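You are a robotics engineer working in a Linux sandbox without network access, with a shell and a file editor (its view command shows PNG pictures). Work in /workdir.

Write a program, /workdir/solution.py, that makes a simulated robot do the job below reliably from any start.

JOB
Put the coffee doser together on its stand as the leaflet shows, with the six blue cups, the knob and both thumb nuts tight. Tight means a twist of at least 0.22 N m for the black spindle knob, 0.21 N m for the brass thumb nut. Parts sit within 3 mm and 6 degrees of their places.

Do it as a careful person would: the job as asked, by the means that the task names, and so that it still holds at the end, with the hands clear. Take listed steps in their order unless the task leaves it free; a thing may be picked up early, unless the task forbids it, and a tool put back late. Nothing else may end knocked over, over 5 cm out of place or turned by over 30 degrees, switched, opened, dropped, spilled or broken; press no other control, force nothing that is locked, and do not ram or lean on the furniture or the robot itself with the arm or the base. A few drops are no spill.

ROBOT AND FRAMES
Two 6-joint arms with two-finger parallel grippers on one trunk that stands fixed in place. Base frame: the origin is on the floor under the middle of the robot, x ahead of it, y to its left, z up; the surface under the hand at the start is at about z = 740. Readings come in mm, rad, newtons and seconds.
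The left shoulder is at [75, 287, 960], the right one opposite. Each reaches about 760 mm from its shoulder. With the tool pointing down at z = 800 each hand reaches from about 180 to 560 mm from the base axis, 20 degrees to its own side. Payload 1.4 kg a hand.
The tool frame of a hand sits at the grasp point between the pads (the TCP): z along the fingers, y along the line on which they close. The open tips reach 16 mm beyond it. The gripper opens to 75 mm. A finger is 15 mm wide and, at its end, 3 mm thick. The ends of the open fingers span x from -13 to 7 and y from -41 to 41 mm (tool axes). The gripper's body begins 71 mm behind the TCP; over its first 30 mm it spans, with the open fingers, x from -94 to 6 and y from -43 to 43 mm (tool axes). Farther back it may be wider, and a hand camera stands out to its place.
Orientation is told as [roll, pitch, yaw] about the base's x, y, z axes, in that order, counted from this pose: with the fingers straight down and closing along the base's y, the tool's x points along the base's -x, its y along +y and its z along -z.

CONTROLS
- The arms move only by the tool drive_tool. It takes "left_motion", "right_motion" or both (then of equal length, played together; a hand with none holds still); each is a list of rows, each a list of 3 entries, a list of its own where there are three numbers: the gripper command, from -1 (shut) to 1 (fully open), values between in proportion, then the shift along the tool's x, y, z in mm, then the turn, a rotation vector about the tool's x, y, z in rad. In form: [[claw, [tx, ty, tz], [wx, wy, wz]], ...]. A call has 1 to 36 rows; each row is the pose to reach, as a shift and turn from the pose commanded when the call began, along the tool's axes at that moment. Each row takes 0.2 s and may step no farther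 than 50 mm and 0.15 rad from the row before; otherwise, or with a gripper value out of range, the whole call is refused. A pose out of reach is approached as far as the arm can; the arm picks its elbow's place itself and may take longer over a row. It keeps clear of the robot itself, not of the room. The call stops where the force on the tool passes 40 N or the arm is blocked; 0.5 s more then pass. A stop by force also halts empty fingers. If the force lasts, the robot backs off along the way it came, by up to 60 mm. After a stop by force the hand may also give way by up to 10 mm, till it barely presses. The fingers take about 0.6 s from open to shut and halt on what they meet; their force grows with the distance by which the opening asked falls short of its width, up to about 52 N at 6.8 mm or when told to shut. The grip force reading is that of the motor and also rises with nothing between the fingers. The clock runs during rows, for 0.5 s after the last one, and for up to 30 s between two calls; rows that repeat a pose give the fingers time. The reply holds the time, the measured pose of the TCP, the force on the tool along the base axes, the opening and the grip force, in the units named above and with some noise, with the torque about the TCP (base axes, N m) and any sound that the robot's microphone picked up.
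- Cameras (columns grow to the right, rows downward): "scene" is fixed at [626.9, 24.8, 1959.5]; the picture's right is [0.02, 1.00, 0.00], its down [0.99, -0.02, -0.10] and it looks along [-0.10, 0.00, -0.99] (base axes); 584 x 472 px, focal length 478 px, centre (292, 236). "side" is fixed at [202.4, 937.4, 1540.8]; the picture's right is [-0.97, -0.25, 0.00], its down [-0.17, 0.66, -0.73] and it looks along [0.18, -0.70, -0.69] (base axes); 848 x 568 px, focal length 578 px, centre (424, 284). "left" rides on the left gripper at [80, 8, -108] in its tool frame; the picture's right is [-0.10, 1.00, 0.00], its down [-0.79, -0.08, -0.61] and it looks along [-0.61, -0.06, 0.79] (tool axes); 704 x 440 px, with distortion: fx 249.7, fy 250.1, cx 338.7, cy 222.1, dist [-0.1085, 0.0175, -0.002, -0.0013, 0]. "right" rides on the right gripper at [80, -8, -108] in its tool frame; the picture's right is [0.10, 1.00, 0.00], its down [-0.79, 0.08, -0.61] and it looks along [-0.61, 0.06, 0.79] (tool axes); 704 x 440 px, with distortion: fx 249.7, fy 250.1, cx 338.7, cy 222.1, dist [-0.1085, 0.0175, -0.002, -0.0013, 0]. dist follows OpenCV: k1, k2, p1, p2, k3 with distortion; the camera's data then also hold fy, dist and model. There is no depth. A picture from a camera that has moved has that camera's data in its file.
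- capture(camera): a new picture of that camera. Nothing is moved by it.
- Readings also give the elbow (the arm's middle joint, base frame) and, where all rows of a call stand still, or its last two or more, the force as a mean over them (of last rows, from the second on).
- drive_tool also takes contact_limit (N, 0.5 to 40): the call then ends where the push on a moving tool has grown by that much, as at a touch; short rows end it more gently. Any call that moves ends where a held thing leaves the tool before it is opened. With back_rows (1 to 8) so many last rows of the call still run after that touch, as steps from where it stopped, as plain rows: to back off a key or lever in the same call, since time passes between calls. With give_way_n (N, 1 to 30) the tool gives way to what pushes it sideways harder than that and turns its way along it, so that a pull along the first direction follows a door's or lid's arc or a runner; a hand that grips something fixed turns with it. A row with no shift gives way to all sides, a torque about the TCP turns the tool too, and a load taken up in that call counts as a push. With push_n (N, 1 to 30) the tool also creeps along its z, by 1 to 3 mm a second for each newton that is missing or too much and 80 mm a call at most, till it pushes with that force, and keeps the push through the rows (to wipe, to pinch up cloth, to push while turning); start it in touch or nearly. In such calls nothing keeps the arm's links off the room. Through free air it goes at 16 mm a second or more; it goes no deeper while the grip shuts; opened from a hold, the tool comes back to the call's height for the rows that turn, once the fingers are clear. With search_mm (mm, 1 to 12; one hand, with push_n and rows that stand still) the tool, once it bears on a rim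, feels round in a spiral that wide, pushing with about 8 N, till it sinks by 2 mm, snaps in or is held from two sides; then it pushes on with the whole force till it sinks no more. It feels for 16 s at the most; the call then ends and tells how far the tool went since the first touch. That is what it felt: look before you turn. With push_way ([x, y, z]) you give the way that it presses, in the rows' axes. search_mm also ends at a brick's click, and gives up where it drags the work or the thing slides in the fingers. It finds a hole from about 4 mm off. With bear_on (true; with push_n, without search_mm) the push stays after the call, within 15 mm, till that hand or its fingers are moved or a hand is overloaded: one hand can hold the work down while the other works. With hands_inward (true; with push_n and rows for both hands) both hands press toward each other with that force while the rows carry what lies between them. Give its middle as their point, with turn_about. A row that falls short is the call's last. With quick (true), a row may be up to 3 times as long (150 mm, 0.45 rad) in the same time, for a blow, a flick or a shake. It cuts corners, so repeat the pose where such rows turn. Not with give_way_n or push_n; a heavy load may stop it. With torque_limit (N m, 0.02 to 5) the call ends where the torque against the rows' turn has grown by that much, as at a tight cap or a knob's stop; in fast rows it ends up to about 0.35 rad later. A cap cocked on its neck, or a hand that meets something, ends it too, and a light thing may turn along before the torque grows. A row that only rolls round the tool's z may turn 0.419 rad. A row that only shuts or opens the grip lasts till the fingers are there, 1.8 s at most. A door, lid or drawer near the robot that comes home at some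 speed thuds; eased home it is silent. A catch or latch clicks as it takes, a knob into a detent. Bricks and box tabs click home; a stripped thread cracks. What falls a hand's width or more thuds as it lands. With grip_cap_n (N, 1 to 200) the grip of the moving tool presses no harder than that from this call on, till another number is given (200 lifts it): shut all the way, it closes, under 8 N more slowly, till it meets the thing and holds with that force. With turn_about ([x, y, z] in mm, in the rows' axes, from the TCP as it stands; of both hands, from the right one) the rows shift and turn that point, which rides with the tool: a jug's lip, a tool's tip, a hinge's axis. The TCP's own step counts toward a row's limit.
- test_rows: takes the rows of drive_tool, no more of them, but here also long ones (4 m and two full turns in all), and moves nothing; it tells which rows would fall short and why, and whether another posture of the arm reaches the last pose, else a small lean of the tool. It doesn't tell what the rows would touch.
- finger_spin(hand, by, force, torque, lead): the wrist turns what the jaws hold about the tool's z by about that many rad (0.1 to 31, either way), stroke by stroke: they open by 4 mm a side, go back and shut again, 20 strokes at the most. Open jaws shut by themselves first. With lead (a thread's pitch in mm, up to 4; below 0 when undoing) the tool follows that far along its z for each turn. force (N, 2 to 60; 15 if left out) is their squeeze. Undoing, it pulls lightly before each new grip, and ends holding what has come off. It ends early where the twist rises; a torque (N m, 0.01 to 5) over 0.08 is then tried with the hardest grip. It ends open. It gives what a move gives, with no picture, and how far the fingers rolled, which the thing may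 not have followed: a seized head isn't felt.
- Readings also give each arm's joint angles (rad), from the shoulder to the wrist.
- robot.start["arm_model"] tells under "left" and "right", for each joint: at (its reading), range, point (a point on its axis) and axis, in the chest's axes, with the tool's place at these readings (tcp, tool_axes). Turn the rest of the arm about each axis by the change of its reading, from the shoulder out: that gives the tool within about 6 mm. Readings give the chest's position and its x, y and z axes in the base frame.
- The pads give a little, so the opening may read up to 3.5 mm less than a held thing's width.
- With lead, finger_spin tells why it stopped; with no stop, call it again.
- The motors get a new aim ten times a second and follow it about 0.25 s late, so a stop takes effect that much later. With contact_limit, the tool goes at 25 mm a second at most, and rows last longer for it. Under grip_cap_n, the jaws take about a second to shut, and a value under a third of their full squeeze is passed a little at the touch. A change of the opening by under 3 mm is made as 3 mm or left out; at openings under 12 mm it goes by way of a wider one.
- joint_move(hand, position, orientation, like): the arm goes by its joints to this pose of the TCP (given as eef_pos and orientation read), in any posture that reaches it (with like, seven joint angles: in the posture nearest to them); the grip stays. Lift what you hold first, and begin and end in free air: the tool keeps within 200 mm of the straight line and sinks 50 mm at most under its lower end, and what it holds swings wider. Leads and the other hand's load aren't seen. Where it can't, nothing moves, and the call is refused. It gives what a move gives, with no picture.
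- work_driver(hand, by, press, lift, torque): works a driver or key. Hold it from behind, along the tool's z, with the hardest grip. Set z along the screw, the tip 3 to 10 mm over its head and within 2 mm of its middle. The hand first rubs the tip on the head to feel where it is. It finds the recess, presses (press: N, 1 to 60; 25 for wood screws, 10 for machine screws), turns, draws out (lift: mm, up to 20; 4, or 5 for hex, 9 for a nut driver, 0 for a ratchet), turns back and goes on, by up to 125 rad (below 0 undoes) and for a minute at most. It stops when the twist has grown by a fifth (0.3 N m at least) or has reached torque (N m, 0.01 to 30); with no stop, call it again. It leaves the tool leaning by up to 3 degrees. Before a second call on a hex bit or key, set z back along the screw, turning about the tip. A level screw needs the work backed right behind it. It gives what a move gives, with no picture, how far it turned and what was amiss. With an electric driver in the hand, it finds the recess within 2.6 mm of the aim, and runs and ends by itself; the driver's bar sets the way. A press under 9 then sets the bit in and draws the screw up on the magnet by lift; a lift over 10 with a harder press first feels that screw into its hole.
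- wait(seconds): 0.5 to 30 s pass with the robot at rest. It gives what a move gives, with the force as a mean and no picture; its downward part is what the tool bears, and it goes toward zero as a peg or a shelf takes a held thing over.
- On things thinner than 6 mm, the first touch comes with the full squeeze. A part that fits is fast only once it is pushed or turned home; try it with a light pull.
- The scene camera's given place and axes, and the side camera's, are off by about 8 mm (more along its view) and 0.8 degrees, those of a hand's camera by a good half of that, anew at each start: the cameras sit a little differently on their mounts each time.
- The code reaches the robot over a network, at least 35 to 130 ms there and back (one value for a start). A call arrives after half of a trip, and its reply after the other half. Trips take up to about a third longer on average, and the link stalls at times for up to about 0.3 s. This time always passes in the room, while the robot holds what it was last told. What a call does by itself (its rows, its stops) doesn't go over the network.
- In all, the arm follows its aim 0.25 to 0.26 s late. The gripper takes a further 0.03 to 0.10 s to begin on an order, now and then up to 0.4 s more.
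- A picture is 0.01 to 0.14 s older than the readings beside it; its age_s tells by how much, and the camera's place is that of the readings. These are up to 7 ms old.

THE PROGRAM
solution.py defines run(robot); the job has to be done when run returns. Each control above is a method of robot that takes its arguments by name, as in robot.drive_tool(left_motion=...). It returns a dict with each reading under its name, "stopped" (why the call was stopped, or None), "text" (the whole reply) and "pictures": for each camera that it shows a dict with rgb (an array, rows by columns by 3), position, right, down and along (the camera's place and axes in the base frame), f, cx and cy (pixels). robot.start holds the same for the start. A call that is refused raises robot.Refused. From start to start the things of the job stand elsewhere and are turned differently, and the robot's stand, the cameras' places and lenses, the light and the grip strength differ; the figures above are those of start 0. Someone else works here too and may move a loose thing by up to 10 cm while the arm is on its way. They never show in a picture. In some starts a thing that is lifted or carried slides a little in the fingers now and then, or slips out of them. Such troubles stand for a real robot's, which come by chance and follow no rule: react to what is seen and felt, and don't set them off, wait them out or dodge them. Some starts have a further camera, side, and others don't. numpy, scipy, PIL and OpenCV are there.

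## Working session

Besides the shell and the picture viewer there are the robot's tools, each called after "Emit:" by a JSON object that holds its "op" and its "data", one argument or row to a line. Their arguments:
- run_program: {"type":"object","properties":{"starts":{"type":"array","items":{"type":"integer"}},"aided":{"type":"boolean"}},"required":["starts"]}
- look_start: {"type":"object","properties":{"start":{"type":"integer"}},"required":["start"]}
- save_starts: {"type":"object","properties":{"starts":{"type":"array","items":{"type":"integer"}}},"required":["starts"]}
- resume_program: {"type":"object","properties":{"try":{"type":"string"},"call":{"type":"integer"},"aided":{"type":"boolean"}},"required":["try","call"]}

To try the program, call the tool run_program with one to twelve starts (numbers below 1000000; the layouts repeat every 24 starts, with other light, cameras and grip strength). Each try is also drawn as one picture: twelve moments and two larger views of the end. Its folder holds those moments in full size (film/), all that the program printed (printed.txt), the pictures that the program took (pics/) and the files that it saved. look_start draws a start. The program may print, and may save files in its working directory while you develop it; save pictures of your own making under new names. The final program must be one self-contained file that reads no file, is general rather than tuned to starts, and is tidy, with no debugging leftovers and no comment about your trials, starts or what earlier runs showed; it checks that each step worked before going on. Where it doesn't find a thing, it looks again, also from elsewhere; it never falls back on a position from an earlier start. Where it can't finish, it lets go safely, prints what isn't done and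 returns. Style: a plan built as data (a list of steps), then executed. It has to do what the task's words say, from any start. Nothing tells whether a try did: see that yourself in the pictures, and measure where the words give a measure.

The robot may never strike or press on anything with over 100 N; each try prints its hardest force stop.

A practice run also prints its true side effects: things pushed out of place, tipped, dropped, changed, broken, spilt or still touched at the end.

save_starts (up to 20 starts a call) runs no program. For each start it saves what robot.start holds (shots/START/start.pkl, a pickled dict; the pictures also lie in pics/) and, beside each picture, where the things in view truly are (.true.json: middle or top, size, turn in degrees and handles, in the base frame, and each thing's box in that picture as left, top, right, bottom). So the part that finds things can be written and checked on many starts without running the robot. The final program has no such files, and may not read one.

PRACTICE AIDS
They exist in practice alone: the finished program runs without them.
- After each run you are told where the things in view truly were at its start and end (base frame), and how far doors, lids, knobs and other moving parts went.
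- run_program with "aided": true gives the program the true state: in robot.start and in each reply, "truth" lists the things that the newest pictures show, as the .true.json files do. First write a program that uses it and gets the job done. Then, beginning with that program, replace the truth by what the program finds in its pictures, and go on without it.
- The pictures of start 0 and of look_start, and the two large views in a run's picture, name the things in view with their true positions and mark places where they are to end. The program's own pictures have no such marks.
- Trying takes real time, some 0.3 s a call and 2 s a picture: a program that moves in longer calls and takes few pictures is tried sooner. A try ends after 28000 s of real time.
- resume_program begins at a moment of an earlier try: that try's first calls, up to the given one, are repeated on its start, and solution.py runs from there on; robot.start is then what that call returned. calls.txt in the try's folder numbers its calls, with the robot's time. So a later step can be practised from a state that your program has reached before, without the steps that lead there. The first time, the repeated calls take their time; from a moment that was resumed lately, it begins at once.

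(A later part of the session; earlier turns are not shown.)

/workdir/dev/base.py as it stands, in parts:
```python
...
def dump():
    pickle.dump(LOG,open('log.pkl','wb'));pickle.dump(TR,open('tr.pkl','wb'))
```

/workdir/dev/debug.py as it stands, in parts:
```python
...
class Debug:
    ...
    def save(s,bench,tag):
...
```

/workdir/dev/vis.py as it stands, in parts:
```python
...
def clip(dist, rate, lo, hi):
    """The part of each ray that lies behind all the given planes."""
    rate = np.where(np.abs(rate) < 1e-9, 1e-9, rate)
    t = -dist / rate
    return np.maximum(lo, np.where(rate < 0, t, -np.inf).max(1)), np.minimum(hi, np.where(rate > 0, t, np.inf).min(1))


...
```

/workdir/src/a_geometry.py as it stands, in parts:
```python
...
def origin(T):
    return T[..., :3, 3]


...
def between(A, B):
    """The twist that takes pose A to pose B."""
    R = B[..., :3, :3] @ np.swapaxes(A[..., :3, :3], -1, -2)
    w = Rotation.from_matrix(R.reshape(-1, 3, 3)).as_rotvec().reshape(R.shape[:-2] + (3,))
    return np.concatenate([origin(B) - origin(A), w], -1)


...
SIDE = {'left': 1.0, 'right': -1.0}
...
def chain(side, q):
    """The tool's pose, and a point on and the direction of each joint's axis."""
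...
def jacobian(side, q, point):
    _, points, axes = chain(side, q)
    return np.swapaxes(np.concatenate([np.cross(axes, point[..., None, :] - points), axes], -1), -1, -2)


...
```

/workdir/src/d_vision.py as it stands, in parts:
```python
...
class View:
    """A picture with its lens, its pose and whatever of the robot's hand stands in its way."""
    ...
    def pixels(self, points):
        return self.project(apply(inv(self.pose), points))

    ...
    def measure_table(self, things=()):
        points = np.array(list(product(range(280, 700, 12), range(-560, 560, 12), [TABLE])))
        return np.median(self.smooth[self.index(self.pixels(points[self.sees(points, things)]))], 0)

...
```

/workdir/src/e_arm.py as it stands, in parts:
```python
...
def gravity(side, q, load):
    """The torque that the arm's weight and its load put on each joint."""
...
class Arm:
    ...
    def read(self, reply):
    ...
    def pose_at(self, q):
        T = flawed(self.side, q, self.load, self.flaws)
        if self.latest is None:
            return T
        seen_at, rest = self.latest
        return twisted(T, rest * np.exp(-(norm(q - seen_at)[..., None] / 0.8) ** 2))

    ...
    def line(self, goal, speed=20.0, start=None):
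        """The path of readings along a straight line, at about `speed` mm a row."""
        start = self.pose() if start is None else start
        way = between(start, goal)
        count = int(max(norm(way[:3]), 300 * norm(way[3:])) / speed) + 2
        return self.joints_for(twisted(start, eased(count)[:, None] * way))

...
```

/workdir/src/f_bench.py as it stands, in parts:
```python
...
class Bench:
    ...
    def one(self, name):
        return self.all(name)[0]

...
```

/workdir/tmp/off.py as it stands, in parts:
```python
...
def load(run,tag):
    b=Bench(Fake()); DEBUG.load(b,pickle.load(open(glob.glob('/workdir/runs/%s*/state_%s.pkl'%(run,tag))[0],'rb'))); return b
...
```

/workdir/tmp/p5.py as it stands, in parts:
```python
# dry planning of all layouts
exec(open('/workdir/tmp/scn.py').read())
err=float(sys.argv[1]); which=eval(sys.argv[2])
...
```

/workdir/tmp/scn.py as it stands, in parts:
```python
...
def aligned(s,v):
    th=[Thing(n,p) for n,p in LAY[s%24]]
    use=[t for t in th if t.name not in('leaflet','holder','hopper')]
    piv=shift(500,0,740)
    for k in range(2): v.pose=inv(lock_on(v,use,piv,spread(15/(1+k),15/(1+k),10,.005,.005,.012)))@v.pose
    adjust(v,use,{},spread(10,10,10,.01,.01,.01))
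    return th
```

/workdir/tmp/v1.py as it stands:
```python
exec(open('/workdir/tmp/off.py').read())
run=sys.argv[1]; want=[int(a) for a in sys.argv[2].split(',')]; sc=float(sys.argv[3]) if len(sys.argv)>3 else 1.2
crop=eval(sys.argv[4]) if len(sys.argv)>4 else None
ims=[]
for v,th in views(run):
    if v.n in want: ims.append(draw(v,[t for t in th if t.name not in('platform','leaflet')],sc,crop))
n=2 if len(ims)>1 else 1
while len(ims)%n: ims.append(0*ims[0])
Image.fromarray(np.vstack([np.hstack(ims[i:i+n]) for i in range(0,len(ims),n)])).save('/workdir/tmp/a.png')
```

```bash
cd /workdir; cat > tmp/t1.py <<'EOF'
exec(open('/workdir/tmp/off.py').read())
run=sys.argv[1]; lo,hi=int(sys.argv[2]),int(sys.argv[3])
D=pickle.load(open(glob.glob('/workdir/runs/%s*'%run)[0]+'/drives.pkl','rb'))
b=load(run,sys.argv[4]); S=b.one('stand').pose
for d in D:
    if lo<=d['n']<=hi:
        a=b.arms[d['hand']=='right']; T=a.pose_at(d['q']); G=a.pose_at(d['path'][-1])
        print(d['n'],'q',d['q'].round(2),'lag',((d['aim']-d['q'])*1e3).round(0),'miss',(between(G,T)*[1,1,1,1e3,1e3,1e3]).round(1),'F',d['F'],'bias',(d['bias']*1e3).round(0)[1:4])
EOF
python3 tmp/t1.py 023_start0 650 694 s17; python3 tmp/t1.py 023_start0 570 586 s15; grep twist runs/023_start1/log.txt | cut -c1-120
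```

```text
650 q [ 0.29  1.02  0.83  0.92  0.87 -0.96] lag [ -5.  26. -27.  36.  -2. -20.] miss [ 0.4 -0.  -1.2 -3.6 -2.9  9.1] F [-5.3   0.5   0.4  -0.08  0.06  0.02] bias [-4.  4. -2.]
651 q [0.57 1.04 0.78 0.96 2.22 0.94] lag [ 9. 10. -7.  4.  6.  5.] miss [-0.6  1.2 -0.3  4.8  1.   2.6] F [-4.9   3.8  -0.8  -0.05  0.02 -0.04] bias [-4.  4. -2.]
653 q [ 0.29  1.02  0.82  0.93  0.88 -0.96] lag [ -8.  23. -17.  23. -11. -18.] miss [ 0.2 -0.2 -0.3  3.9 -2.8  8.2] F [-2.3  -0.5   1.2   0.03 -0.04  0.08] bias [-4.  3. -3.]
654 q [0.57 1.03 0.79 0.95 2.21 0.95] lag [  9.  15. -15.  13.   9.   2.] miss [-0.1 -0.1  0.3 -3.2 -3.4  2.1] F [-4.1   4.4   0.   -0.07  0.02  0.  ] bias [-4.  3. -3.]
656 q [0.57 1.05 0.77 0.97 2.22 0.95] lag [ 8.  1.  9. -7.  4. -3.] miss [-0.2 -0.3 -0.8  2.8  1.4  6. ] F [-5.8   4.   -0.2  -0.09 -0.01 -0.05] bias [-2.  0. -0.]
659 q [0.56 1.01 0.84 0.91 2.21 0.91] lag [ -8. -28.  31. -32. -25. -35.] miss [ 0.1  0.8  0.1  3.  -5.4 20.8] F [ 3.9  -4.7   1.5  -0.05 -0.06  0.19] bias [-5.  5. -5.]
660 q [0.56 0.98 0.91 0.84 2.19 0.86] lag [ -8. -28.  31. -31. -28. -36.] miss [ 0.3  0.7  0.1  3.3 -6.5 22.5] F [ 4.6  -3.9   0.8  -0.04 -0.1   0.18] bias [-5.  5. -5.]
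661 q [0.56 0.94 0.98 0.77 2.17 0.81] lag [-10. -25.  23. -23. -32. -37.] miss [  0.2   0.4   0.1   3.5 -10.6  24. ] F [ 2.7  -2.6   0.7   0.04 -0.07  0.18] bias [-5.  5. -5.]
662 q [0.55 0.92 1.03 0.72 2.15 0.76] lag [-10. -24.  20. -21. -35. -40.] miss [  0.4   0.7   0.1   2.5 -12.5  28.6] F [ 3.4  -4.1   0.4   0.01 -0.05  0.21] bias [-5.  5. -5.]
663 q [0.55 0.89 1.08 0.66 2.12 0.72] lag [-10. -21.  15. -17. -36. -46.] miss [  0.3   0.5   0.1  -2.1 -14.4  33.1] F [ 4.1  -4.4   0.2   0.05 -0.14  0.27] bias [-5.  5. -5.]
664 q [0.54 0.87 1.12 0.62 2.09 0.67] lag [ -8. -23.  21. -22. -31. -44.] miss [ 0.6  0.7  0.1 -3.5 -9.5 31.5] F [ 3.5  -3.7   0.3  -0.09 -0.16  0.3 ] bias [-5.  5. -5.]
665 q [0.54 0.85 1.17 0.56 2.06 0.62] lag [ -8. -19.  11.  -7. -31. -39.] miss [  1.4   0.7   0.3  -6.  -15.   29.4] F [ 3.2  -4.1  -0.2  -0.01 -0.07  0.26] bias [-5.  5. -5.]
666 q [0.53 0.83 1.2  0.52 2.03 0.57] lag [ -7. -20.  11.  -6. -30. -41.] miss [  1.6   0.5   0.2  -8.5 -14.6  30.6] F [ 3.3  -2.4   1.   -0.08 -0.14  0.27] bias [-5.  5. -5.]
667 q [0.52 0.81 1.24 0.48 2.01 0.52] lag [ -7. -19.   8.   2. -31. -35.] miss [  2.2   0.5   0.2  -7.4 -17.8  27.5] F [ 4.6  -4.8  -0.6   0.15  0.06  0.32] bias [-5.  5. -5.]
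668 q [0.52 0.8  1.26 0.45 1.97 0.47] lag [ -8. -21.  13.  -3. -30. -32.] miss [  2.2   0.1   0.3  -5.  -14.9  24. ] F [ 4.1  -3.6  -0.7   0.13 -0.06  0.25] bias [-5.  5. -5.]
669 q [0.51 0.79 1.29 0.42 1.94 0.43] lag [ -8. -22.  15.  -3. -30. -30.] miss [  2.6   0.2   0.2  -3.9 -14.6  23.7] F [ 3.9  -3.9   1.5  -0.07 -0.1   0.19] bias [-5.  5. -5.]
670 q [0.5  0.78 1.31 0.39 1.91 0.39] lag [ -7. -24.  17.  -2. -27. -27.] miss [  3.   -0.1   0.1  -4.1 -14.   20.2] F [ 3.1  -3.1  -0.4  -0.02 -0.08  0.1 ] bias [-5.  5. -5.]
671 q [0.5  0.78 1.31 0.39 1.91 0.39] lag [ -6. -19.  14. -14. -13. -13.] miss [ 0.1  0.2  0.1  0.7 -0.5  1.9] F [ 1.8  -0.9  -1.4   0.06  0.02  0.06] bias [-5.  5. -5.]
672 q [0.57 1.05 0.76 0.98 2.22 0.95] lag [  7.  -2.  20. -15.   4.  -3.] miss [ 0.1 -0.7  1.   2.2  0.3  3.8] F [-0.8   1.4   0.2   0.    0.04 -0.06] bias [-5.  5. -5.]
674 q [0.57 1.03 0.79 0.96 2.21 0.94] lag [-2. 16. -7.  3.  9.  6.] miss [-0.2  0.4  3.1 -1.8 -2.  -4.1] F [-4.8   4.7   0.2  -0.04  0.02 -0.02] bias [ -8.  11. -10.]
677 q [0.56 1.   0.85 0.9  2.2  0.9 ] lag [ -8. -15.  23. -28. -25. -25.] miss [ 0.2  0.9  3.7  2.2 -9.4 13.7] F [ 3.9  -2.9   0.4  -0.02 -0.06  0.17] bias [-5.  8. -9.]
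678 q [0.56 0.96 0.93 0.83 2.18 0.85] lag [ -7. -13.  16. -21. -25. -32.] miss [  0.5   1.    3.5  -3.7 -13.1  19.9] F [ 3.5  -4.    0.9   0.01 -0.11  0.21] bias [-5.  8. -9.]
679 q [0.55 0.93 0.99 0.76 2.16 0.8 ] lag [ -6.  -9.   8. -11. -23. -32.] miss [  1.    0.9   3.2  -8.6 -15.7  20. ] F [ 3.6  -3.2   1.4  -0.09 -0.09  0.22] bias [-5.  8. -9.]
680 q [0.55 0.91 1.03 0.71 2.14 0.76] lag [ -9. -16.  21. -23. -33. -43.] miss [  1.1   0.7   3.4  -5.2 -17.4  30.5] F [ 2.8  -2.8   1.1  -0.08 -0.09  0.34] bias [-5.  8. -9.]
681 q [0.55 0.88 1.09 0.66 2.12 0.71] lag [ -8. -13.  15. -16. -30. -43.] miss [  1.3   0.6   3.2  -9.7 -18.5  30.5] F [ 3.6  -3.2   0.3   0.   -0.06  0.38] bias [-5.  8. -9.]
682 q [0.54 0.86 1.13 0.61 2.09 0.67] lag [ -8. -12.  13. -13. -33. -44.] miss [  1.4   0.7   3.2 -10.  -19.7  32.6] F [ 3.2  -3.4   0.4   0.04 -0.04  0.41] bias [-5.  8. -9.]
683 q [0.54 0.84 1.17 0.57 2.07 0.62] lag [ -8. -16.  17. -14. -35. -43.] miss [  2.    0.6   3.   -8.4 -20.1  34. ] F [ 2.4  -4.    0.   -0.06 -0.11  0.4 ] bias [-5.  8. -9.]
684 q [0.53 0.83 1.2  0.52 2.03 0.57] lag [ -8. -14.  14.  -6. -32. -36.] miss [  2.4   0.1   3.3  -9.4 -21.4  27.2] F [ 3.3  -2.6   1.2  -0.06 -0.1   0.3 ] bias [-5.  8. -9.]
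685 q [0.53 0.81 1.23 0.48 2.01 0.53] lag [ -9. -15.  15.  -6. -37. -42.] miss [  2.8  -0.1   3.3 -10.4 -23.9  34.4] F [ 2.8  -2.1   1.4  -0.09 -0.02  0.33] bias [-5.  8. -9.]
686 q [0.52 0.8  1.26 0.45 1.98 0.48] lag [ -8. -15.  14.  -3. -33. -35.] miss [  3.    0.1   3.3  -9.2 -22.3  27.9] F [ 3.9  -3.7   0.   -0.03 -0.01  0.32] bias [-5.  8. -9.]
687 q [0.51 0.78 1.3  0.41 1.94 0.43] lag [ -6. -12.   8.   6. -26. -27.] miss [  3.4   0.2   3.5 -11.4 -23.6  20.5] F [ 4.5  -3.4   1.1   0.02  0.06  0.32] bias [-5.  8. -9.]
688 q [0.5  0.77 1.32 0.38 1.91 0.39] lag [ -6. -13.  10.   3. -28. -34.] miss [  3.5   0.2   3.6 -14.1 -22.8  26.5] F [ 3.5  -3.5  -0.2  -0.02 -0.11  0.24] bias [-5.  8. -9.]
689 q [0.49 0.76 1.34 0.35 1.87 0.35] lag [ -5. -10.   3.  11. -21. -29.] miss [  3.2   0.1   3.5 -16.9 -22.6  19.5] F [ 3.4  -2.6   0.2   0.06  0.08  0.22] bias [-5.  8. -9.]
690 q [0.49 0.75 1.36 0.34 1.83 0.3 ] lag [ -4. -12.   8.  23. -16. -20.] miss [  3.5  -0.3   3.5 -13.6 -20.2  10.2] F [ 3.6  -2.9   1.   -0.01  0.18  0.1 ] bias [-5.  8. -9.]
691 q [0.49 0.75 1.37 0.32 1.83 0.29] lag [ -5. -15.   6.  13.  -9.  -7.] miss [ 0.3  0.3 -0.3 -1.8 -5.2 -4.4] F [-0.2  -1.4   0.    0.18 -0.05  0.04] bias [-5.  8. -9.]
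694 q [0.48 0.71 1.29 0.45 1.82 0.29] lag [ -6. -18. -12.   8.  -8.  -7.] miss [-1.   0.5 -3.3  1.6  3.6 -5.4] F [-0.4   0.3  -2.2  -0.01 -0.06  0.05] bias [-5.  8. -9.]
572 q [0.17 0.98 0.8  1.21 2.04 1.17] lag [  9.  14. -14.  10.   9.   6.] miss [ 0.7  1.4  0.3  2.5 -4.7  0.9] F [-5.7   1.4  -1.8  -0.06  0.   -0.03] bias [-3.  2. -7.]
575 q [0.17 0.97 0.83 1.19 2.04 1.13] lag [  8. -22.  23. -27. -18. -25.] miss [ 0.6  1.6  0.8  7.6 -2.9 16. ] F [ 4.7  -0.5   0.2   0.05  0.09  0.16] bias [-2. -1. -5.]
576 q [0.17 0.95 0.87 1.15 2.03 1.09] lag [  1. -23.  24. -30. -21. -33.] miss [ 0.4  1.1  0.6  8.5 -3.8 22. ] F [ 5.4  -1.6   1.5   0.05 -0.04  0.2 ] bias [-2. -1. -5.]
577 q [0.17 0.92 0.92 1.1  2.02 1.04] lag [ -7. -19.  17. -24. -22. -35.] miss [ 0.4  1.5  0.8  7.6 -6.8 25.5] F [ 4.9  -2.3   2.4  -0.06 -0.13  0.19] bias [-2. -1. -5.]
578 q [0.16 0.9  0.97 1.05 2.   0.99] lag [ -6. -15.  10. -17. -18. -34.] miss [ 0.7  1.7  0.7  2.8 -8.9 24.7] F [ 5.1  -2.2   1.5   0.   -0.02  0.24] bias [-2. -1. -5.]
579 q [0.16 0.88 0.99 1.02 1.99 0.95] lag [ -5. -19.  18. -26. -16. -40.] miss [ 0.5  1.7  0.9 -0.4 -6.5 31.3] F [ 5.3  -1.7   1.5   0.   -0.16  0.25] bias [-2. -1. -5.]
580 q [0.16 0.86 1.03 0.98 1.98 0.9 ] lag [ -5. -17.  13. -21. -18. -42.] miss [ 0.8  1.6  0.8 -0.4 -9.4 32.8] F [ 5.1  -2.    1.9   0.06  0.    0.29] bias [-2. -1. -5.]
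581 q [0.16 0.85 1.07 0.94 1.97 0.86] lag [ -6. -15.  10. -18. -21. -50.] miss [  1.    1.6   0.8  -0.9 -13.4  40.5] F [ 3.7  -1.9   1.3  -0.01  0.08  0.33] bias [-2. -1. -5.]
582 q [0.15 0.83 1.09 0.91 1.95 0.82] lag [ -6. -15.  10. -17. -22. -51.] miss [  1.    1.6   0.8  -1.5 -13.5  41.4] F [ 1.6  -2.1   0.   -0.02 -0.13  0.37] bias [-2. -1. -5.]
583 q [0.15 0.82 1.12 0.88 1.94 0.77] lag [ -7. -15.   9. -17. -24. -54.] miss [  1.    1.5   0.8  -1.2 -14.2  44.5] F [ 4.3  -1.4   0.9  -0.02  0.02  0.44] bias [-2. -1. -5.]
584 q [0.15 0.82 1.13 0.88 1.94 0.77] lag [ -7. -13.   3.  -8.  -8.  -9.] miss [ 0.1  0.3 -0.   0.6 -2.   0.6] F [ 1.4  -1.5   0.1   0.29  0.18  0.12] bias [-2. -1. -5.]
   twist 0.16 yaw -1.3 [  7.4 -12.    2.6  -8.4 -15.5 -30.4] [4.4, -1.4, 0.4] 39.7
   twist 0.24 yaw -3.4 [  7.1 -10.8   0.4  -7.7 -17.  -37.2] [1.0, -1.3, 0.1] 39.7
   twist 0.28 yaw -5.7 [  5.5 -14.    5.8 -12.9 -17.6 -41.7] [1.2, -0.4, 0.6] 39.7
   twist 0.34 yaw -8.2 [  0.7 -13.    3.8 -10.5 -20.2 -43.2] [0.9, -0.9, -0.8] 39.7
   twist 0.37 yaw -10.7 [ -6.2 -11.2   0.8  -8.6 -18.8 -41.5] [3.7, -4.1, 2.5] 39.7
   twist 0.17 yaw -13.4 [ -7.5 -16.2   9.5 -14.5 -18.1 -37.4] [2.6, -2.2, 0.6] 39.7
   twist 0.19 yaw -15.8 [ -7.3 -15.9   9.8 -15.6 -17.9 -39.2] [1.4, -0.8, -0.9] 39.7
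   twist 0.2 yaw -18.4 [ -7.  -16.    9.6 -14.1 -16.8 -35.7] [1.4, -0.9, -0.2] 39.7
   twist 0.17 yaw -21.0 [ -6.8 -13.3   4.5  -8.6 -16.  -34. ] [3.6, -3.0, 0.4] 39.7
   twist 0.22 yaw -22.8 [ -5.5 -20.3  17.7 -22.5 -15.4 -46.1] [0.7, -2.1, 0.8] 39.7
   twist 0.23 yaw -25.8 [ -2.9 -12.2   2.6  -7.5 -15.9 -38.8] [1.2, -1.6, -1.2] 39.7
   twist 0.31 yaw -27.7 [ -3.5 -19.   15.5 -19.6 -16.5 -48.4] [2.4, -1.4, 0.8] 39.7
   twist 0.32 yaw -30.0 [ -3.7 -16.2   9.7 -14.2 -20.  -53.6] [2.0, -2.0, 1.0] 39.7
   twist 0.4 yaw -32.0 [ -6.5 -20.4  17.9 -22.5 -21.4 -59.7] [2.5, -2.3, 2.2] 39.7
   twist 0.44 yaw -34.6 [ -7.  -14.2   6.9 -11.8 -21.7 -58.4] [3.3, -2.6, 1.0] 39.7
   twist 0.16 yaw -1.9 [ 11.3 -14.9   5.9  -8.9 -17.  -21.5] [5.7, -1.8, 0.9] 26.7
   twist 0.14 yaw -4.2 [ 10.7 -13.2   2.8  -7.6 -19.7 -26.5] [2.4, -0.9, -0.2] 26.5
   twist 0.03 yaw -6.9 [  8.7 -11.4  -0.9  -4.2 -20.7 -21.2] [2.8, -1.3, 1.1] 26.5
   twist 0.11 yaw -9.1 [  5.4 -11.5  -1.1  -4.2 -25.5 -26.4] [4.6, -1.7, 1.2] 26.2
   twist 0.19 yaw -11.5 [ -2.4 -16.5   9.8 -14.3 -19.  -30.2] [3.7, -1.3, 1.2] 26.2
   twist 0.18 yaw -13.8 [ -3.8 -11.3   0.1  -5.  -19.4 -32.6] [4.6, -1.9, 0.8] 26.2
   twist 0.27 yaw -16.0 [ -2.7 -16.9  11.2 -15.  -17.7 -37.4] [4.1, -1.7, 0.4] 25.9
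   twist 0.26 yaw -18.4 [ -3.1 -19.1  15.4 -19.1 -18.7 -39.9] [3.6, -2.2, 0.9] 25.9
   twist 0.37 yaw -20.6 [ -3.8 -16.    7.6 -12.2 -21.7 -45.9] [-0.8, -1.6, 0.6] 26.2
   twist 0.38 yaw -22.9 [ -5.2 -14.3   5.1 -10.5 -26.3 -49.5] [4.2, -1.2, 0.8] 26.2
   twist 0.43 yaw -25.3 [ -5.3 -13.    2.4  -6.7 -26.7 -50.6] [4.0, -1.5, 0.3] 26.2
   twist 0.18 yaw -1.5 [ -9.  -27.8  29.7 -31.4 -29.2 -29.7] [2.4, -4.2, 0.9] 26.7
   twist 0.21 yaw -3.9 [ -8.8 -23.7  20.7 -24.2 -30.2 -31.4] [3.9, -3.6, 1.2] 26.7
   twist 0.21 yaw -6.1 [ -9.  -29.3  33.2 -36.  -31.8 -36.9] [2.0, -2.6, 1.0] 26.7
   twist 0.26 yaw -8.4 [ -9.4 -20.4  13.3 -16.8 -33.6 -40.3] [3.3, -3.4, 1.2] 26.7
   twist 0.25 yaw -10.5 [-10.8 -18.9   9.1 -12.1 -40.5 -45.5] [3.4, -3.8, 1.5] 26.7
   twist 0.29 yaw -13.1 [ -9.5 -15.7   3.2  -7.1 -36.5 -45.5] [2.4, -3.1, 0.1] 26.7
   twist 0.36 yaw -15.2 [ -8.6 -22.1  19.3 -23.7 -35.5 -52.2] [2.3, -3.3, 0.1] 26.7
   twist 0.33 yaw -17.5 [ -8.5 -18.4   8.2  -9.6 -38.3 -55.9] [3.4, -3.6, 0.5] 26.7
   twist 0.3 yaw -20.2 [ -8.  -22.   16.  -14.9 -37.  -49.6] [2.2, -2.6, 1.1] 26.7
   twist 0.34 yaw -23.1 [ -7.4 -22.   14.7  -9.3 -34.5 -42.3] [3.3, -3.6, 1.4] 26.7
   twist 0.24 yaw -25.5 [ -6.7 -24.4  19.5 -12.3 -32.8 -43.1] [3.0, -2.4, 0.4] 26.7
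   twist 0.24 yaw -28.4 [ -6.8 -21.2  11.2  -1.3 -31.5 -36.2] [3.1, -2.8, -0.3] 26.7
   twist 0.17 yaw -30.9 [ -6.5 -22.7  14.2  -2.6 -30.7 -35.7] [4.3, -2.9, -1.5] 26.7
   twist 0.15 yaw -34.0 [ -4.6 -24.4  17.   -2.2 -21.5 -25.5] [3.9, -2.1, -1.5] 26.5
   twist 0.13 yaw -1.7 [ -8.  -30.   52.3 -55.  -22.9 -30.2] [2.8, -3.1, 0.6] 26.5
   twist 0.16 yaw -4.3 [ -8.7 -19.4  29.7 -36.3 -24.2 -26.9] [3.2, -4.8, 0.3] 26.2
   twist 0.08 yaw -6.4 [ -8.8 -18.4  26.4 -32.4 -26.9 -34.5] [3.2, -3.8, 1.8] 26.2
   twist 0.22 yaw -8.4 [ -9.1 -23.9  36.9 -40.8 -31.7 -42.9] [3.7, -3.7, 0.7] 26.2
   twist 0.32 yaw -10.9 [ -9.  -18.5  24.7 -27.6 -31.8 -44.1] [3.3, -3.2, 1.1] 26.2
   twist 0.37 yaw -12.8 [ -8.8 -23.3  33.7 -35.9 -35.6 -54.2] [2.1, -3.5, 1.6] 26.2
   twist 0.46 yaw -15.5 [ -8.8 -16.7  17.8 -18.3 -34.8 -50.1] [2.0, -3.9, 1.0] 26.2
```

```bash
cd /workdir; python3 tmp/v1.py 023_start0 657,693,573,440 3 "(230,130,450,310)"
```

```text
(no output)
```

View /workdir/tmp/a.png

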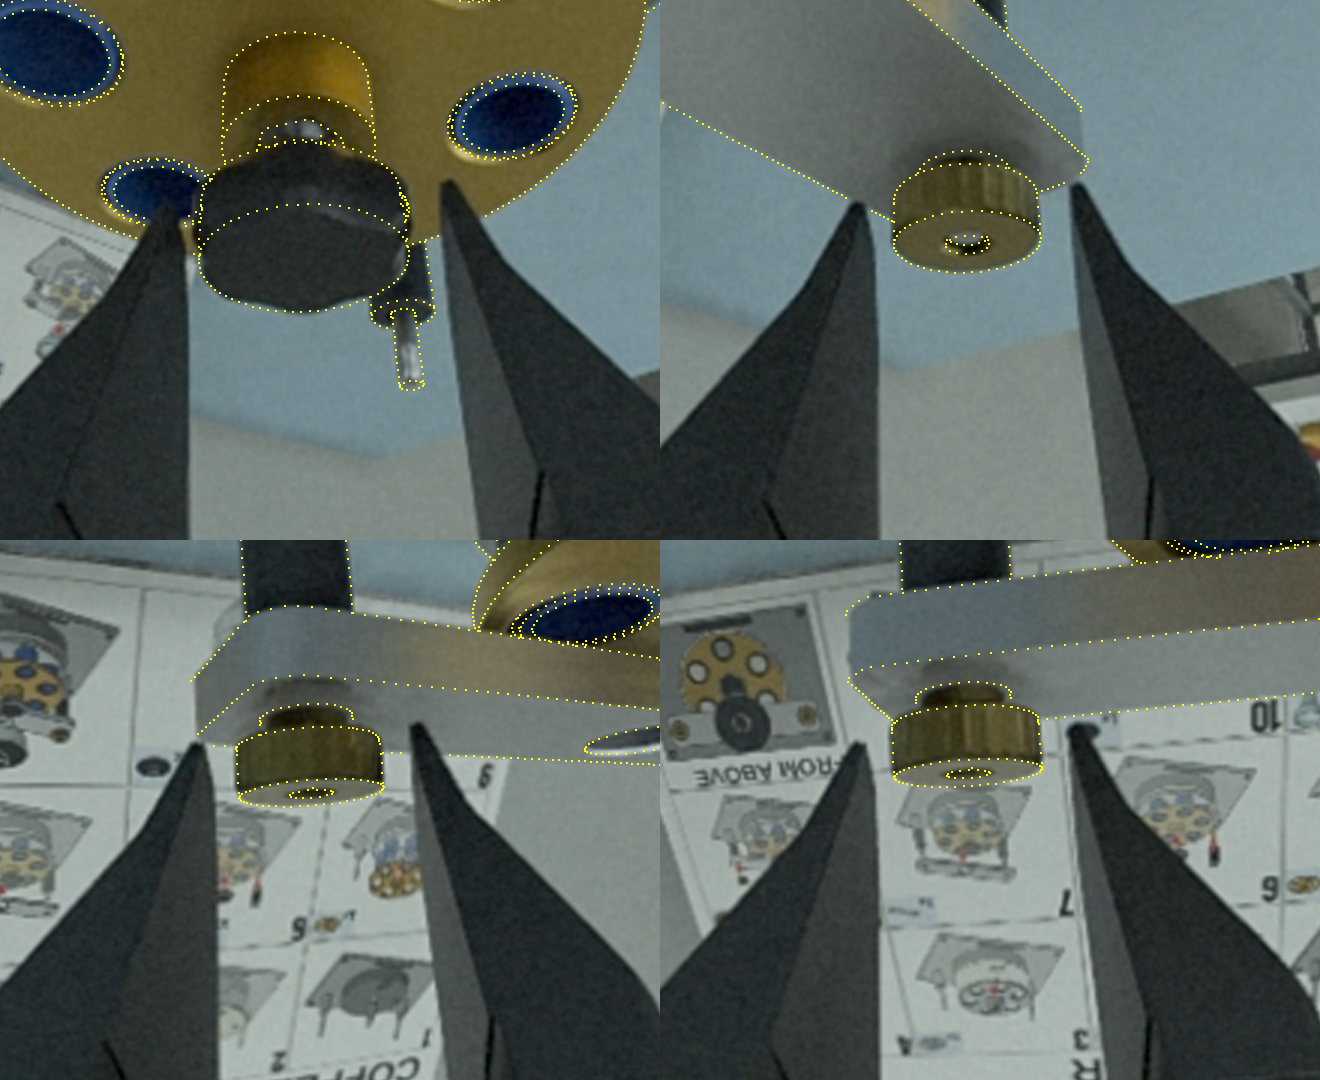

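```bash
cd /workdir; cat > tmp/t2.py <<'EOF'
exec(open('/workdir/tmp/off.py').read())
np.set_printoptions(precision=3)
for run in sys.argv[1:]:
  D=pickle.load(open(glob.glob('/workdir/runs/%s*'%run)[0]+'/drives.pkl','rb'))
  for hand in SIDE:
    X=[];Y=[];G=[]
    for d in D:
        if d['hand']!=hand: continue
        s=SIDE[hand]; J=jacobian(s,d['q'],origin(chain(s,d['q'])[0])); J[:3]*=1e-3
        X.append(d['aim']-d['q']); Y.append(-J.T@d['F']); G.append(gravity(s,d['q'],d['load']))
    X,Y,G=np.array(X),np.array(Y),np.array(G)
    if len(X)<20: continue
    print(run,hand,len(X))
    for j in range(6):
        A=np.c_[X[:,j],np.ones(len(X)),G[:,j]]; c=np.linalg.lstsq(A,Y[:,j],rcond=None)[0]; print('  j',j+1,c,'res',(A@c-Y[:,j]).std().round(3),'lag std',(X[:,j].std()*1e3).round(1))
EOF
python3 tmp/t2.py 023_start0 023_start1; grep -n -m3 -A12 "drive_tool" runs/023_start0/calls.txt | head -30
```

```text
023_start0 left 412
  j 1 [56.196 -0.048  0.   ] res 0.384 lag std 6.8
  j 2 [ 9.668  0.675 -0.061] res 0.839 lag std 16.2
  j 3 [46.95  -0.359  0.056] res 0.912 lag std 13.7
  j 4 [-18.55   -0.833   1.272] res 0.76 lag std 16.6
  j 5 [-2.081  0.023  0.404] res 0.148 lag std 11.8
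  j 6 [12.328  0.028  9.714] res 0.099 lag std 14.0
023_start0 right 47
  j 1 [19.077 -0.028  0.   ] res 0.259 lag std 5.8
  j 2 [31.927  0.503 -0.029] res 0.613 lag std 16.2
  j 3 [31.383  2.03  -0.379] res 0.826 lag std 9.4
  j 4 [-11.188   0.302  -0.475] res 0.59 lag std 9.4
  j 5 [-0.135  0.005  0.228] res 0.09 lag std 7.0
  j 6 [ 4.246 -0.004 -1.166] res 0.045 lag std 5.7
023_start1 left 313
  j 1 [51.665 -0.103  0.   ] res 0.423 lag std 6.7
  j 2 [-3.753  0.957 -0.093] res 0.813 lag std 17.2
  j 3 [40.121  0.643 -0.143] res 0.902 lag std 16.8
  j 4 [-25.973  -0.589   0.58 ] res 0.743 lag std 18.6
  j 5 [-1.209  0.033  0.652] res 0.153 lag std 13.0
  j 6 [11.81   0.08   7.215] res 0.125 lag std 16.4
023_start1 right 94
  j 1 [15.589  0.03   0.   ] res 0.305 lag std 5.9
  j 2 [39.359  0.232 -0.016] res 0.675 lag std 14.8
  j 3 [39.639 -0.37   0.112] res 0.642 lag std 13.0
  j 4 [-15.888   0.246  -0.253] res 0.463 lag std 11.4
  j 5 [-0.456 -0.002 -0.37 ] res 0.1 lag std 7.6
  j 6 [ 4.666 -0.005  0.687] res 0.043 lag std 4.5
1:1 5.1 s drive_tool
2-2 5.9 s joint_move
3:3 10.8 s drive_tool
4-4 11.6 s joint_move
5-5 11.8 s capture
6:6 32.6 s drive_tool
7-7 34.7 s wait
8-8 34.9 s capture
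9-9 38.5 s drive_tool
10-10 38.6 s capture
11-11 43.1 s drive_tool
12-12 43.3 s capture
13-13 46.3 s drive_tool
14-14 46.4 s capture
15-15 49.0 s drive_tool
16-16 49.2 s capture
17-17 54.4 s drive_tool
18-18 54.5 s capture
```

```bash
cd /workdir; cat dev/plot.py; cat > tmp/t3.py <<'EOF'
exec(open('/workdir/tmp/off.py').read())
np.set_printoptions(precision=3)
R=[]
for run in sys.argv[1:]:
  D=pickle.load(open(glob.glob('/workdir/runs/%s*'%run)[0]+'/drives.pkl','rb'))
  for d in D:
    if d['hand']!='left': continue
    s=1; T,P,A=chain(s,d['q']); J=jacobian(s,d['q'],origin(T)); J[:3]*=1e-3
    kind=0 if d['wrench'] is None else 1 if (len(d['path'])==1 and d['held'] is None) else 2
    R.append(np.r_[kind,(d['aim']-d['q'])*1e3,-J[:3].T@d['F'][:3],-J[3:].T@d['F'][3:],d['F']])
R=np.array(R)
im=np.full((800,1200,3),255,np.uint8)
def panel(i,x,y,xr,yr,t):
    ox,oy=(i%3)*400,(i//3)*400
    cv2.rectangle(im,(ox,oy),(ox+399,oy+399),(0,0,0)); cv2.line(im,(ox+200,oy),(ox+200,oy+400),(200,200,200)); cv2.line(im,(ox,oy+200),(ox+400,oy+200),(200,200,200))
    for k,a,b in zip(R[:,0],x,y): cv2.circle(im,(int(ox+200+np.clip(a/xr,-1,1)*198),int(oy+200-np.clip(b/yr,-1,1)*198)),2,[(0,0,255),(255,0,0),(0,160,0)][int(k)],-1)
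    cv2.putText(im,'%s x+-%g y+-%g'%(t,xr,yr),(ox+5,oy+15),0,.5,(0,0,0))
panel(0,R[:,6],R[:,18],70,.7,'lag6 M6')
panel(1,R[:,5],R[:,17],70,.7,'lag5 M5')
panel(2,R[:,5],R[:,11]+R[:,17],70,1,'lag5 M5+F5')
panel(3,R[:,4],R[:,10]+R[:,16],70,3,'lag4 tot')
panel(4,R[:,3],R[:,9]+R[:,15],70,3,'lag3 tot')
panel(5,R[:,2],R[:,8]+R[:,14],70,3,'lag2 tot')
Image.fromarray(im).save('/workdir/tmp/a.png')
EOF
python3 tmp/t3.py 023_start0 023_start1
```

```text
import cv2,numpy as np
def plot(panels,w=1300,h=150,out='/workdir/tmp/a.png'):
    ims=[]
    for series in panels:
        im=np.full((h,w,3),255,np.uint8)
        ser=[(np.arange(len(s)),np.array(s,float)) if not isinstance(s,tuple) else (np.array(s[0],float),np.array(s[1],float)) for s in series]
        x0,x1=min(s[0].min() for s in ser),max(s[0].max() for s in ser);y0,y1=min(s[1].min() for s in ser),max(s[1].max() for s in ser)+1e-9
        for (x,y),c,s in zip(ser,[(255,0,0),(0,0,255),(0,160,0),(0,150,200),(200,0,200),(0,0,0)],series):
            p=np.c_[50+(x-x0)/(x1-x0+1e-9)*(w-60),h-8-(y-y0)/(y1-y0)*(h-16)].astype(np.int32)
            if not isinstance(s,tuple): cv2.polylines(im,[p],False,c,1,cv2.LINE_AA)
            for a in p: cv2.circle(im,tuple(map(int,a)),2,c,-1)
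        cv2.putText(im,'%.3g'%y1,(0,14),0,.45,(0,0,0));cv2.putText(im,'%.3g'%y0,(0,h-6),0,.45,(0,0,0));im[-1]=0
        cv2.putText(im,'x %.3g..%.3g'%(x0,x1),(w-150,h-6),0,.45,(0,0,0))
        ims.append(im)
    cv2.imwrite(out,np.vstack(ims))
```

View /workdir/tmp/a.png

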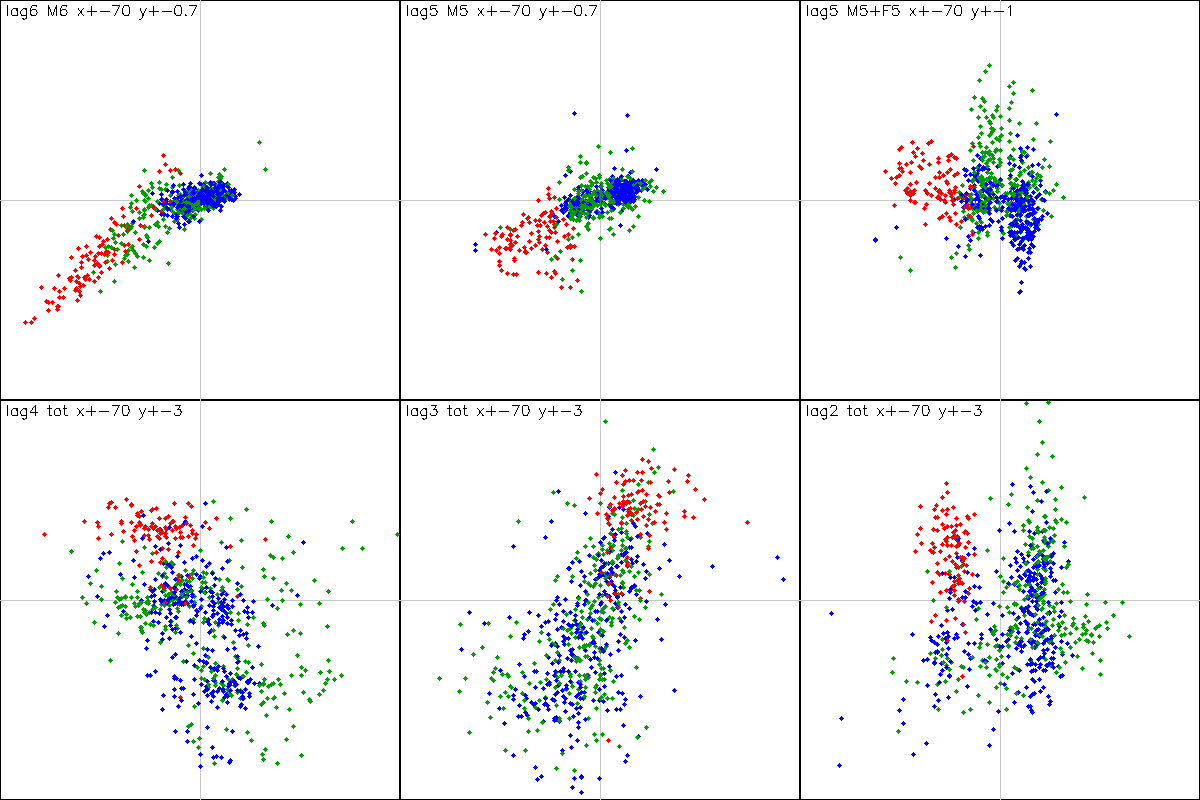

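```bash
cd /workdir; grep -n "find\|gone\|Trouble" runs/023_start19/log.txt | cut -c1-250 | head -40; ls runs/023_start19/pics | head -5; cat tmp/scn.py
```

```text
1:   find stand [(1.93, [413.0, 100.3, 740.0])]
2:   find leaflet [(1.51, [599.2, 135.9, 740.0])]
3:   find plate [(2.09, [453.7, 383.4, 740.0])]
4:   find disc [(2.47, [334.7, 489.5, 740.0])]
5:   find rotor [(1.22, [455.3, 379.0, 740.0])]
6:   find bridge [(1.26, [492.8, 644.6, 740.0])]
7:   find lid [(2.36, [320.7, -412.8, 740.0])]
8:   find holder [(2.1, [477.3, -190.7, 740.0])]
9:   find cup [(2.52, [246.9, -136.0, 740.0]), (2.5, [226.1, -292.8, 740.0]), (2.42, [386.8, -215.4, 740.0]), (2.34, [497.9, -303.4, 740.0]), (2.19, [218.7, 62.3, 740.0]), (2.12, [558.9, -104.2, 740.0])]
10:   find red cup [(2.56, [256.2, -218.7, 740.0]), (2.51, [385.0, -151.9, 740.0])]
11:   find knob [(2.28, [212.3, 147.4, 740.0])]
12:   find nut [(2.58, [259.3, -0.8, 740.0]), (2.16, [197.2, -105.2, 740.0])]
13:   find spacer [(2.69, [333.1, -227.2, 740.0]), (2.58, [272.5, 49.7, 740.0])]
14:   find hopper [(1.8, [524.2, 14.8, 740.0]), (1.53, [219.0, 301.6, 740.0])]
61:   find rotor [(0.92, [362.2, 689.8, 740.0])]
62:   find bridge [(1.27, [492.7, 644.6, 740.0])]
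64:   find rotor [(0.77, [396.4, -44.0, 740.0])]
66:   find rotor [(0.82, [426.6, -39.1, 740.0])]
68:   find rotor [(0.87, [580.2, 689.3, 740.0])]
70:   find rotor [(0.75, [473.1, -25.3, 740.0])]
72:   find rotor [(0.74, [371.8, -33.4, 740.0])]
74:   find rotor [(0.47, [505.8, -746.5, 740.0])]
75:Trouble: the rotor is nowhere to be seen
76:   find rotor [(0.92, [364.1, 688.7, 740.0])]
77:   find bridge [(1.31, [493.6, 643.7, 740.0])]
78:   find rotor [(0.91, [366.6, 689.1, 740.0])]
79:   find bridge [(1.13, [493.0, 646.5, 740.0])]
81:   find rotor [(0.84, [447.3, -43.3, 740.0])]
83:   find rotor [(0.9, [426.1, -39.1, 740.0])]
85:   find rotor [(0.8, [382.3, 689.8, 740.0])]
87:   find rotor [(0.75, [369.3, -37.9, 740.0])]
89:   find rotor [(0.7, [371.6, -33.2, 740.0])]
91:   find rotor [(0.51, [505.7, -744.6, 740.0])]
92:Trouble: the rotor is nowhere to be seen
93:   find rotor [(0.87, [288.3, 687.0, 740.0])]
94:   find bridge [(1.3, [482.6, 642.6, 740.0])]
95:   find rotor [(0.89, [364.1, 688.9, 740.0])]
96:   find bridge [(1.28, [481.1, 642.8, 740.0])]
98:   find rotor [(0.74, [395.4, -43.7, 740.0])]
100:   find rotor [(0.83, [426.3, -39.0, 740.0])]
000_left.json
000_left.png
000_right.json
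000_right.png
000_scene.json
exec(open('/workdir/tmp/off.py').read())
import io,contextlib
LAY=pickle.load(open('/workdir/tmp/layouts.pkl','rb'))
def scenes(parked=True,shots=True):
    if parked:
      for d in sorted(glob.glob('/workdir/runs/019_*')+glob.glob('/workdir/runs/0[3-9]?_*')):
        s=int(d.split('start')[1]); f=sorted(glob.glob(d+'/pics/*_scene.png'))
        if len(f)<2: continue
        f=f[1]; j=json.load(open(f[:-4]+'.json')); v=View({**j,'rgb':np.array(Image.open(f).convert('RGB'))}); v.table_colour=v.measure_table(); yield s,v
    if shots:
      for s in range(44):
        v=View(pickle.load(open(f'/workdir/shots/{s}/start.pkl','rb'))['pictures']['scene']); v.table_colour=v.measure_table(); yield s,v
def aligned(s,v):
    th=[Thing(n,p) for n,p in LAY[s%24]]
    use=[t for t in th if t.name not in('leaflet','holder','hopper')]
    piv=shift(500,0,740)
    for k in range(2): v.pose=inv(lock_on(v,use,piv,spread(15/(1+k),15/(1+k),10,.005,.005,.012)))@v.pose
    adjust(v,use,{},spread(10,10,10,.01,.01,.01))
    return th
```

```bash
cd /workdir; python3 - <<'EOF'
from PIL import Image
import glob,numpy as np
f=sorted(glob.glob('runs/023_start19/pics/*_scene.png'))[1]
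im=Image.open(f).convert('RGB'); print(f)
a=im.crop((120,100,540,360)).resize((1260,780),Image.BICUBIC); a.save('tmp/a.png')
EOF
```

```text
runs/023_start19/pics/007_scene.png
```

View /workdir/tmp/a.png

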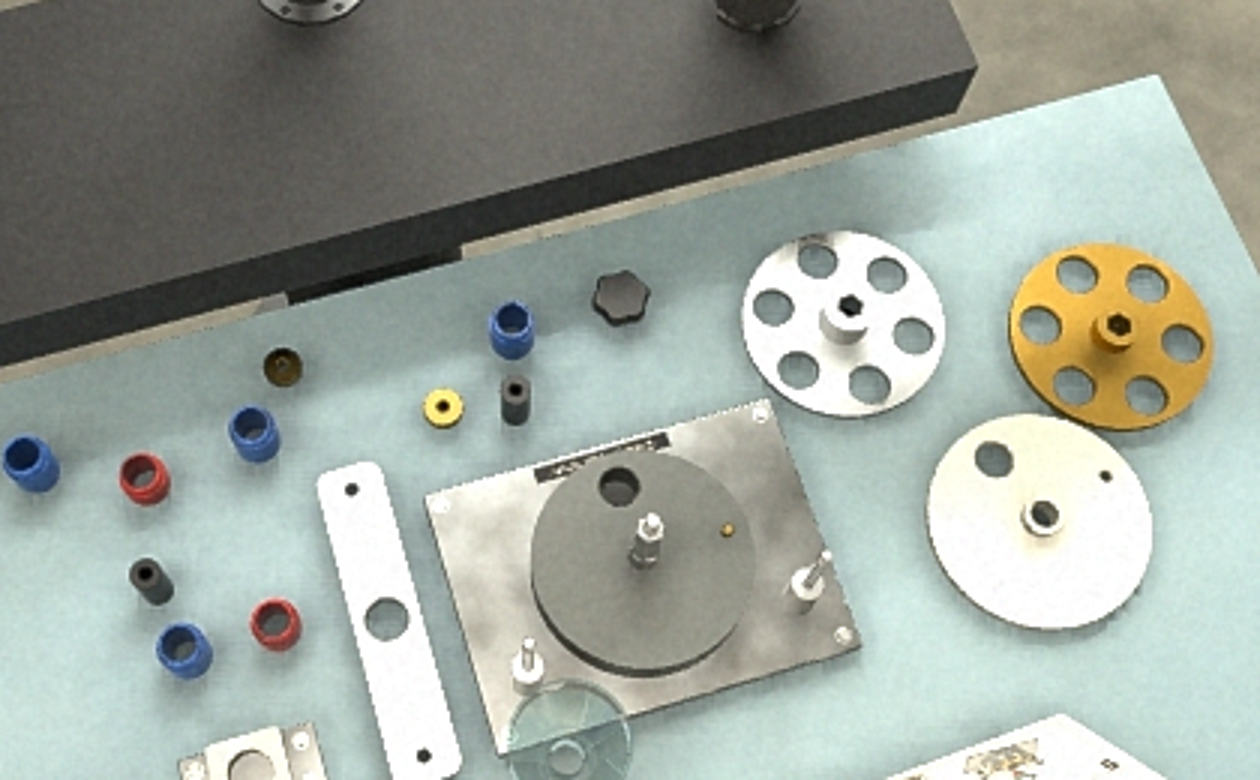

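Emit:
{"op": "save_starts", "data": {
  "starts": [100,101,102,103,104,105,106,107,108,109,110,111,112,113,114,115,116,117,118,119]
}}

```text
shots/100: start.pkl, pics/000_scene.true.json, pics/000_right.true.json, pics/000_left.true.json, pics/000_side.true.json
shots/101: start.pkl, pics/000_scene.true.json, pics/000_right.true.json, pics/000_left.true.json, pics/000_side.true.json
shots/102: start.pkl, pics/000_scene.true.json, pics/000_right.true.json, pics/000_left.true.json, pics/000_side.true.json
shots/103: start.pkl, pics/000_scene.true.json, pics/000_right.true.json, pics/000_left.true.json, pics/000_side.true.json
shots/104: start.pkl, pics/000_scene.true.json, pics/000_right.true.json, pics/000_left.true.json, pics/000_side.true.json
shots/105: start.pkl, pics/000_scene.true.json, pics/000_right.true.json, pics/000_left.true.json, pics/000_side.true.json
shots/106: start.pkl, pics/000_scene.true.json, pics/000_right.true.json, pics/000_left.true.json, pics/000_side.true.json
shots/107: start.pkl, pics/000_scene.true.json, pics/000_right.true.json, pics/000_left.true.json, pics/000_side.true.json
shots/108: start.pkl, pics/000_scene.true.json, pics/000_right.true.json, pics/000_left.true.json, pics/000_side.true.json
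shots/109: start.pkl, pics/000_scene.true.json, pics/000_right.true.json, pics/000_left.true.json, pics/000_side.true.json
shots/110: start.pkl, pics/000_scene.true.json, pics/000_right.true.json, pics/000_left.true.json, pics/000_side.true.json
shots/111: start.pkl, pics/000_scene.true.json, pics/000_right.true.json, pics/000_left.true.json, pics/000_side.true.json
shots/112: start.pkl, pics/000_scene.true.json, pics/000_right.true.json, pics/000_left.true.json, pics/000_side.true.json
shots/113: start.pkl, pics/000_scene.true.json, pics/000_right.true.json, pics/000_left.true.json, pics/000_side.true.json
shots/114: start.pkl, pics/000_scene.true.json, pics/000_right.true.json, pics/000_left.true.json, pics/000_side.true.json
shots/115: start.pkl, pics/000_scene.true.json, pics/000_right.true.json, pics/000_left.true.json, pics/000_side.true.json
shots/116: start.pkl, pics/000_scene.true.json, pics/000_right.true.json, pics/000_left.true.json, pics/000_side.true.json
shots/117: start.pkl, pics/000_scene.true.json, pics/000_right.true.json, pics/000_left.true.json, pics/000_side.true.json
shots/118: start.pkl, pics/000_scene.true.json, pics/000_right.true.json, pics/000_left.true.json, pics/000_side.true.json
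shots/119: start.pkl, pics/000_scene.true.json, pics/000_right.true.json, pics/000_left.true.json, pics/000_side.true.json
```

Emit:
{"op": "save_starts", "data": {
  "starts": [120,121,122,123,124,125,126,127,128,129,130,131,132,133,134,135,136,137,138,139]
}}

```text
shots/120: start.pkl, pics/000_scene.true.json, pics/000_right.true.json, pics/000_left.true.json, pics/000_side.true.json
shots/121: start.pkl, pics/000_scene.true.json, pics/000_right.true.json, pics/000_left.true.json, pics/000_side.true.json
shots/122: start.pkl, pics/000_scene.true.json, pics/000_right.true.json, pics/000_left.true.json, pics/000_side.true.json
shots/123: start.pkl, pics/000_scene.true.json, pics/000_right.true.json, pics/000_left.true.json, pics/000_side.true.json
shots/124: start.pkl, pics/000_scene.true.json, pics/000_right.true.json, pics/000_left.true.json, pics/000_side.true.json
shots/125: start.pkl, pics/000_scene.true.json, pics/000_right.true.json, pics/000_left.true.json, pics/000_side.true.json
shots/126: start.pkl, pics/000_scene.true.json, pics/000_right.true.json, pics/000_left.true.json, pics/000_side.true.json
shots/127: start.pkl, pics/000_scene.true.json, pics/000_right.true.json, pics/000_left.true.json, pics/000_side.true.json
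shots/128: start.pkl, pics/000_scene.true.json, pics/000_right.true.json, pics/000_left.true.json, pics/000_side.true.json
shots/129: start.pkl, pics/000_scene.true.json, pics/000_right.true.json, pics/000_left.true.json, pics/000_side.true.json
shots/130: start.pkl, pics/000_scene.true.json, pics/000_right.true.json, pics/000_left.true.json, pics/000_side.true.json
shots/131: start.pkl, pics/000_scene.true.json, pics/000_right.true.json, pics/000_left.true.json, pics/000_side.true.json
shots/132: start.pkl, pics/000_scene.true.json, pics/000_right.true.json, pics/000_left.true.json, pics/000_side.true.json
shots/133: start.pkl, pics/000_scene.true.json, pics/000_right.true.json, pics/000_left.true.json, pics/000_side.true.json
shots/134: start.pkl, pics/000_scene.true.json, pics/000_right.true.json, pics/000_left.true.json, pics/000_side.true.json
shots/135: start.pkl, pics/000_scene.true.json, pics/000_right.true.json, pics/000_left.true.json, pics/000_side.true.json
shots/136: start.pkl, pics/000_scene.true.json, pics/000_right.true.json, pics/000_left.true.json, pics/000_side.true.json
shots/137: start.pkl, pics/000_scene.true.json, pics/000_right.true.json, pics/000_left.true.json, pics/000_side.true.json
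shots/138: start.pkl, pics/000_scene.true.json, pics/000_right.true.json, pics/000_left.true.json, pics/000_side.true.json
shots/139: start.pkl, pics/000_scene.true.json, pics/000_right.true.json, pics/000_left.true.json, pics/000_side.true.json
```

```bash
cd /workdir; cat > tmp/c1.py <<'EOF'
# cache aligned scene views for all shots, montage
exec(open('/workdir/tmp/scn.py').read())
out={}; ims=[]
for s in list(range(44))+list(range(100,140)):
    v=View(pickle.load(open(f'/workdir/shots/{s}/start.pkl','rb'))['pictures']['scene']); v.table_colour=v.measure_table(); th=aligned(s,v); out[s]=v.pose
    if s>=100:
        uv=v.pixels(np.array([[480,50,740.]]))[0].astype(int); x,y=np.clip(uv[0]-200,0,v.width-400),np.clip(uv[1]-130,0,v.height-260)
        im=cv2.resize(v.rgb[y:y+260,x:x+400].astype(np.uint8),(260,169),interpolation=cv2.INTER_AREA); cv2.putText(im,str(s),(2,12),0,.45,(255,0,0)); ims.append(im)
pickle.dump(out,open('/workdir/tmp/sceneposes.pkl','wb'))
Image.fromarray(np.vstack([np.hstack(ims[i:i+5]) for i in range(0,40,5)])).save('/workdir/tmp/a.png')
EOF
time python3 tmp/c1.py
```

```text
real	1m13.736s
user	1m7.884s
sys	0m5.333s
```

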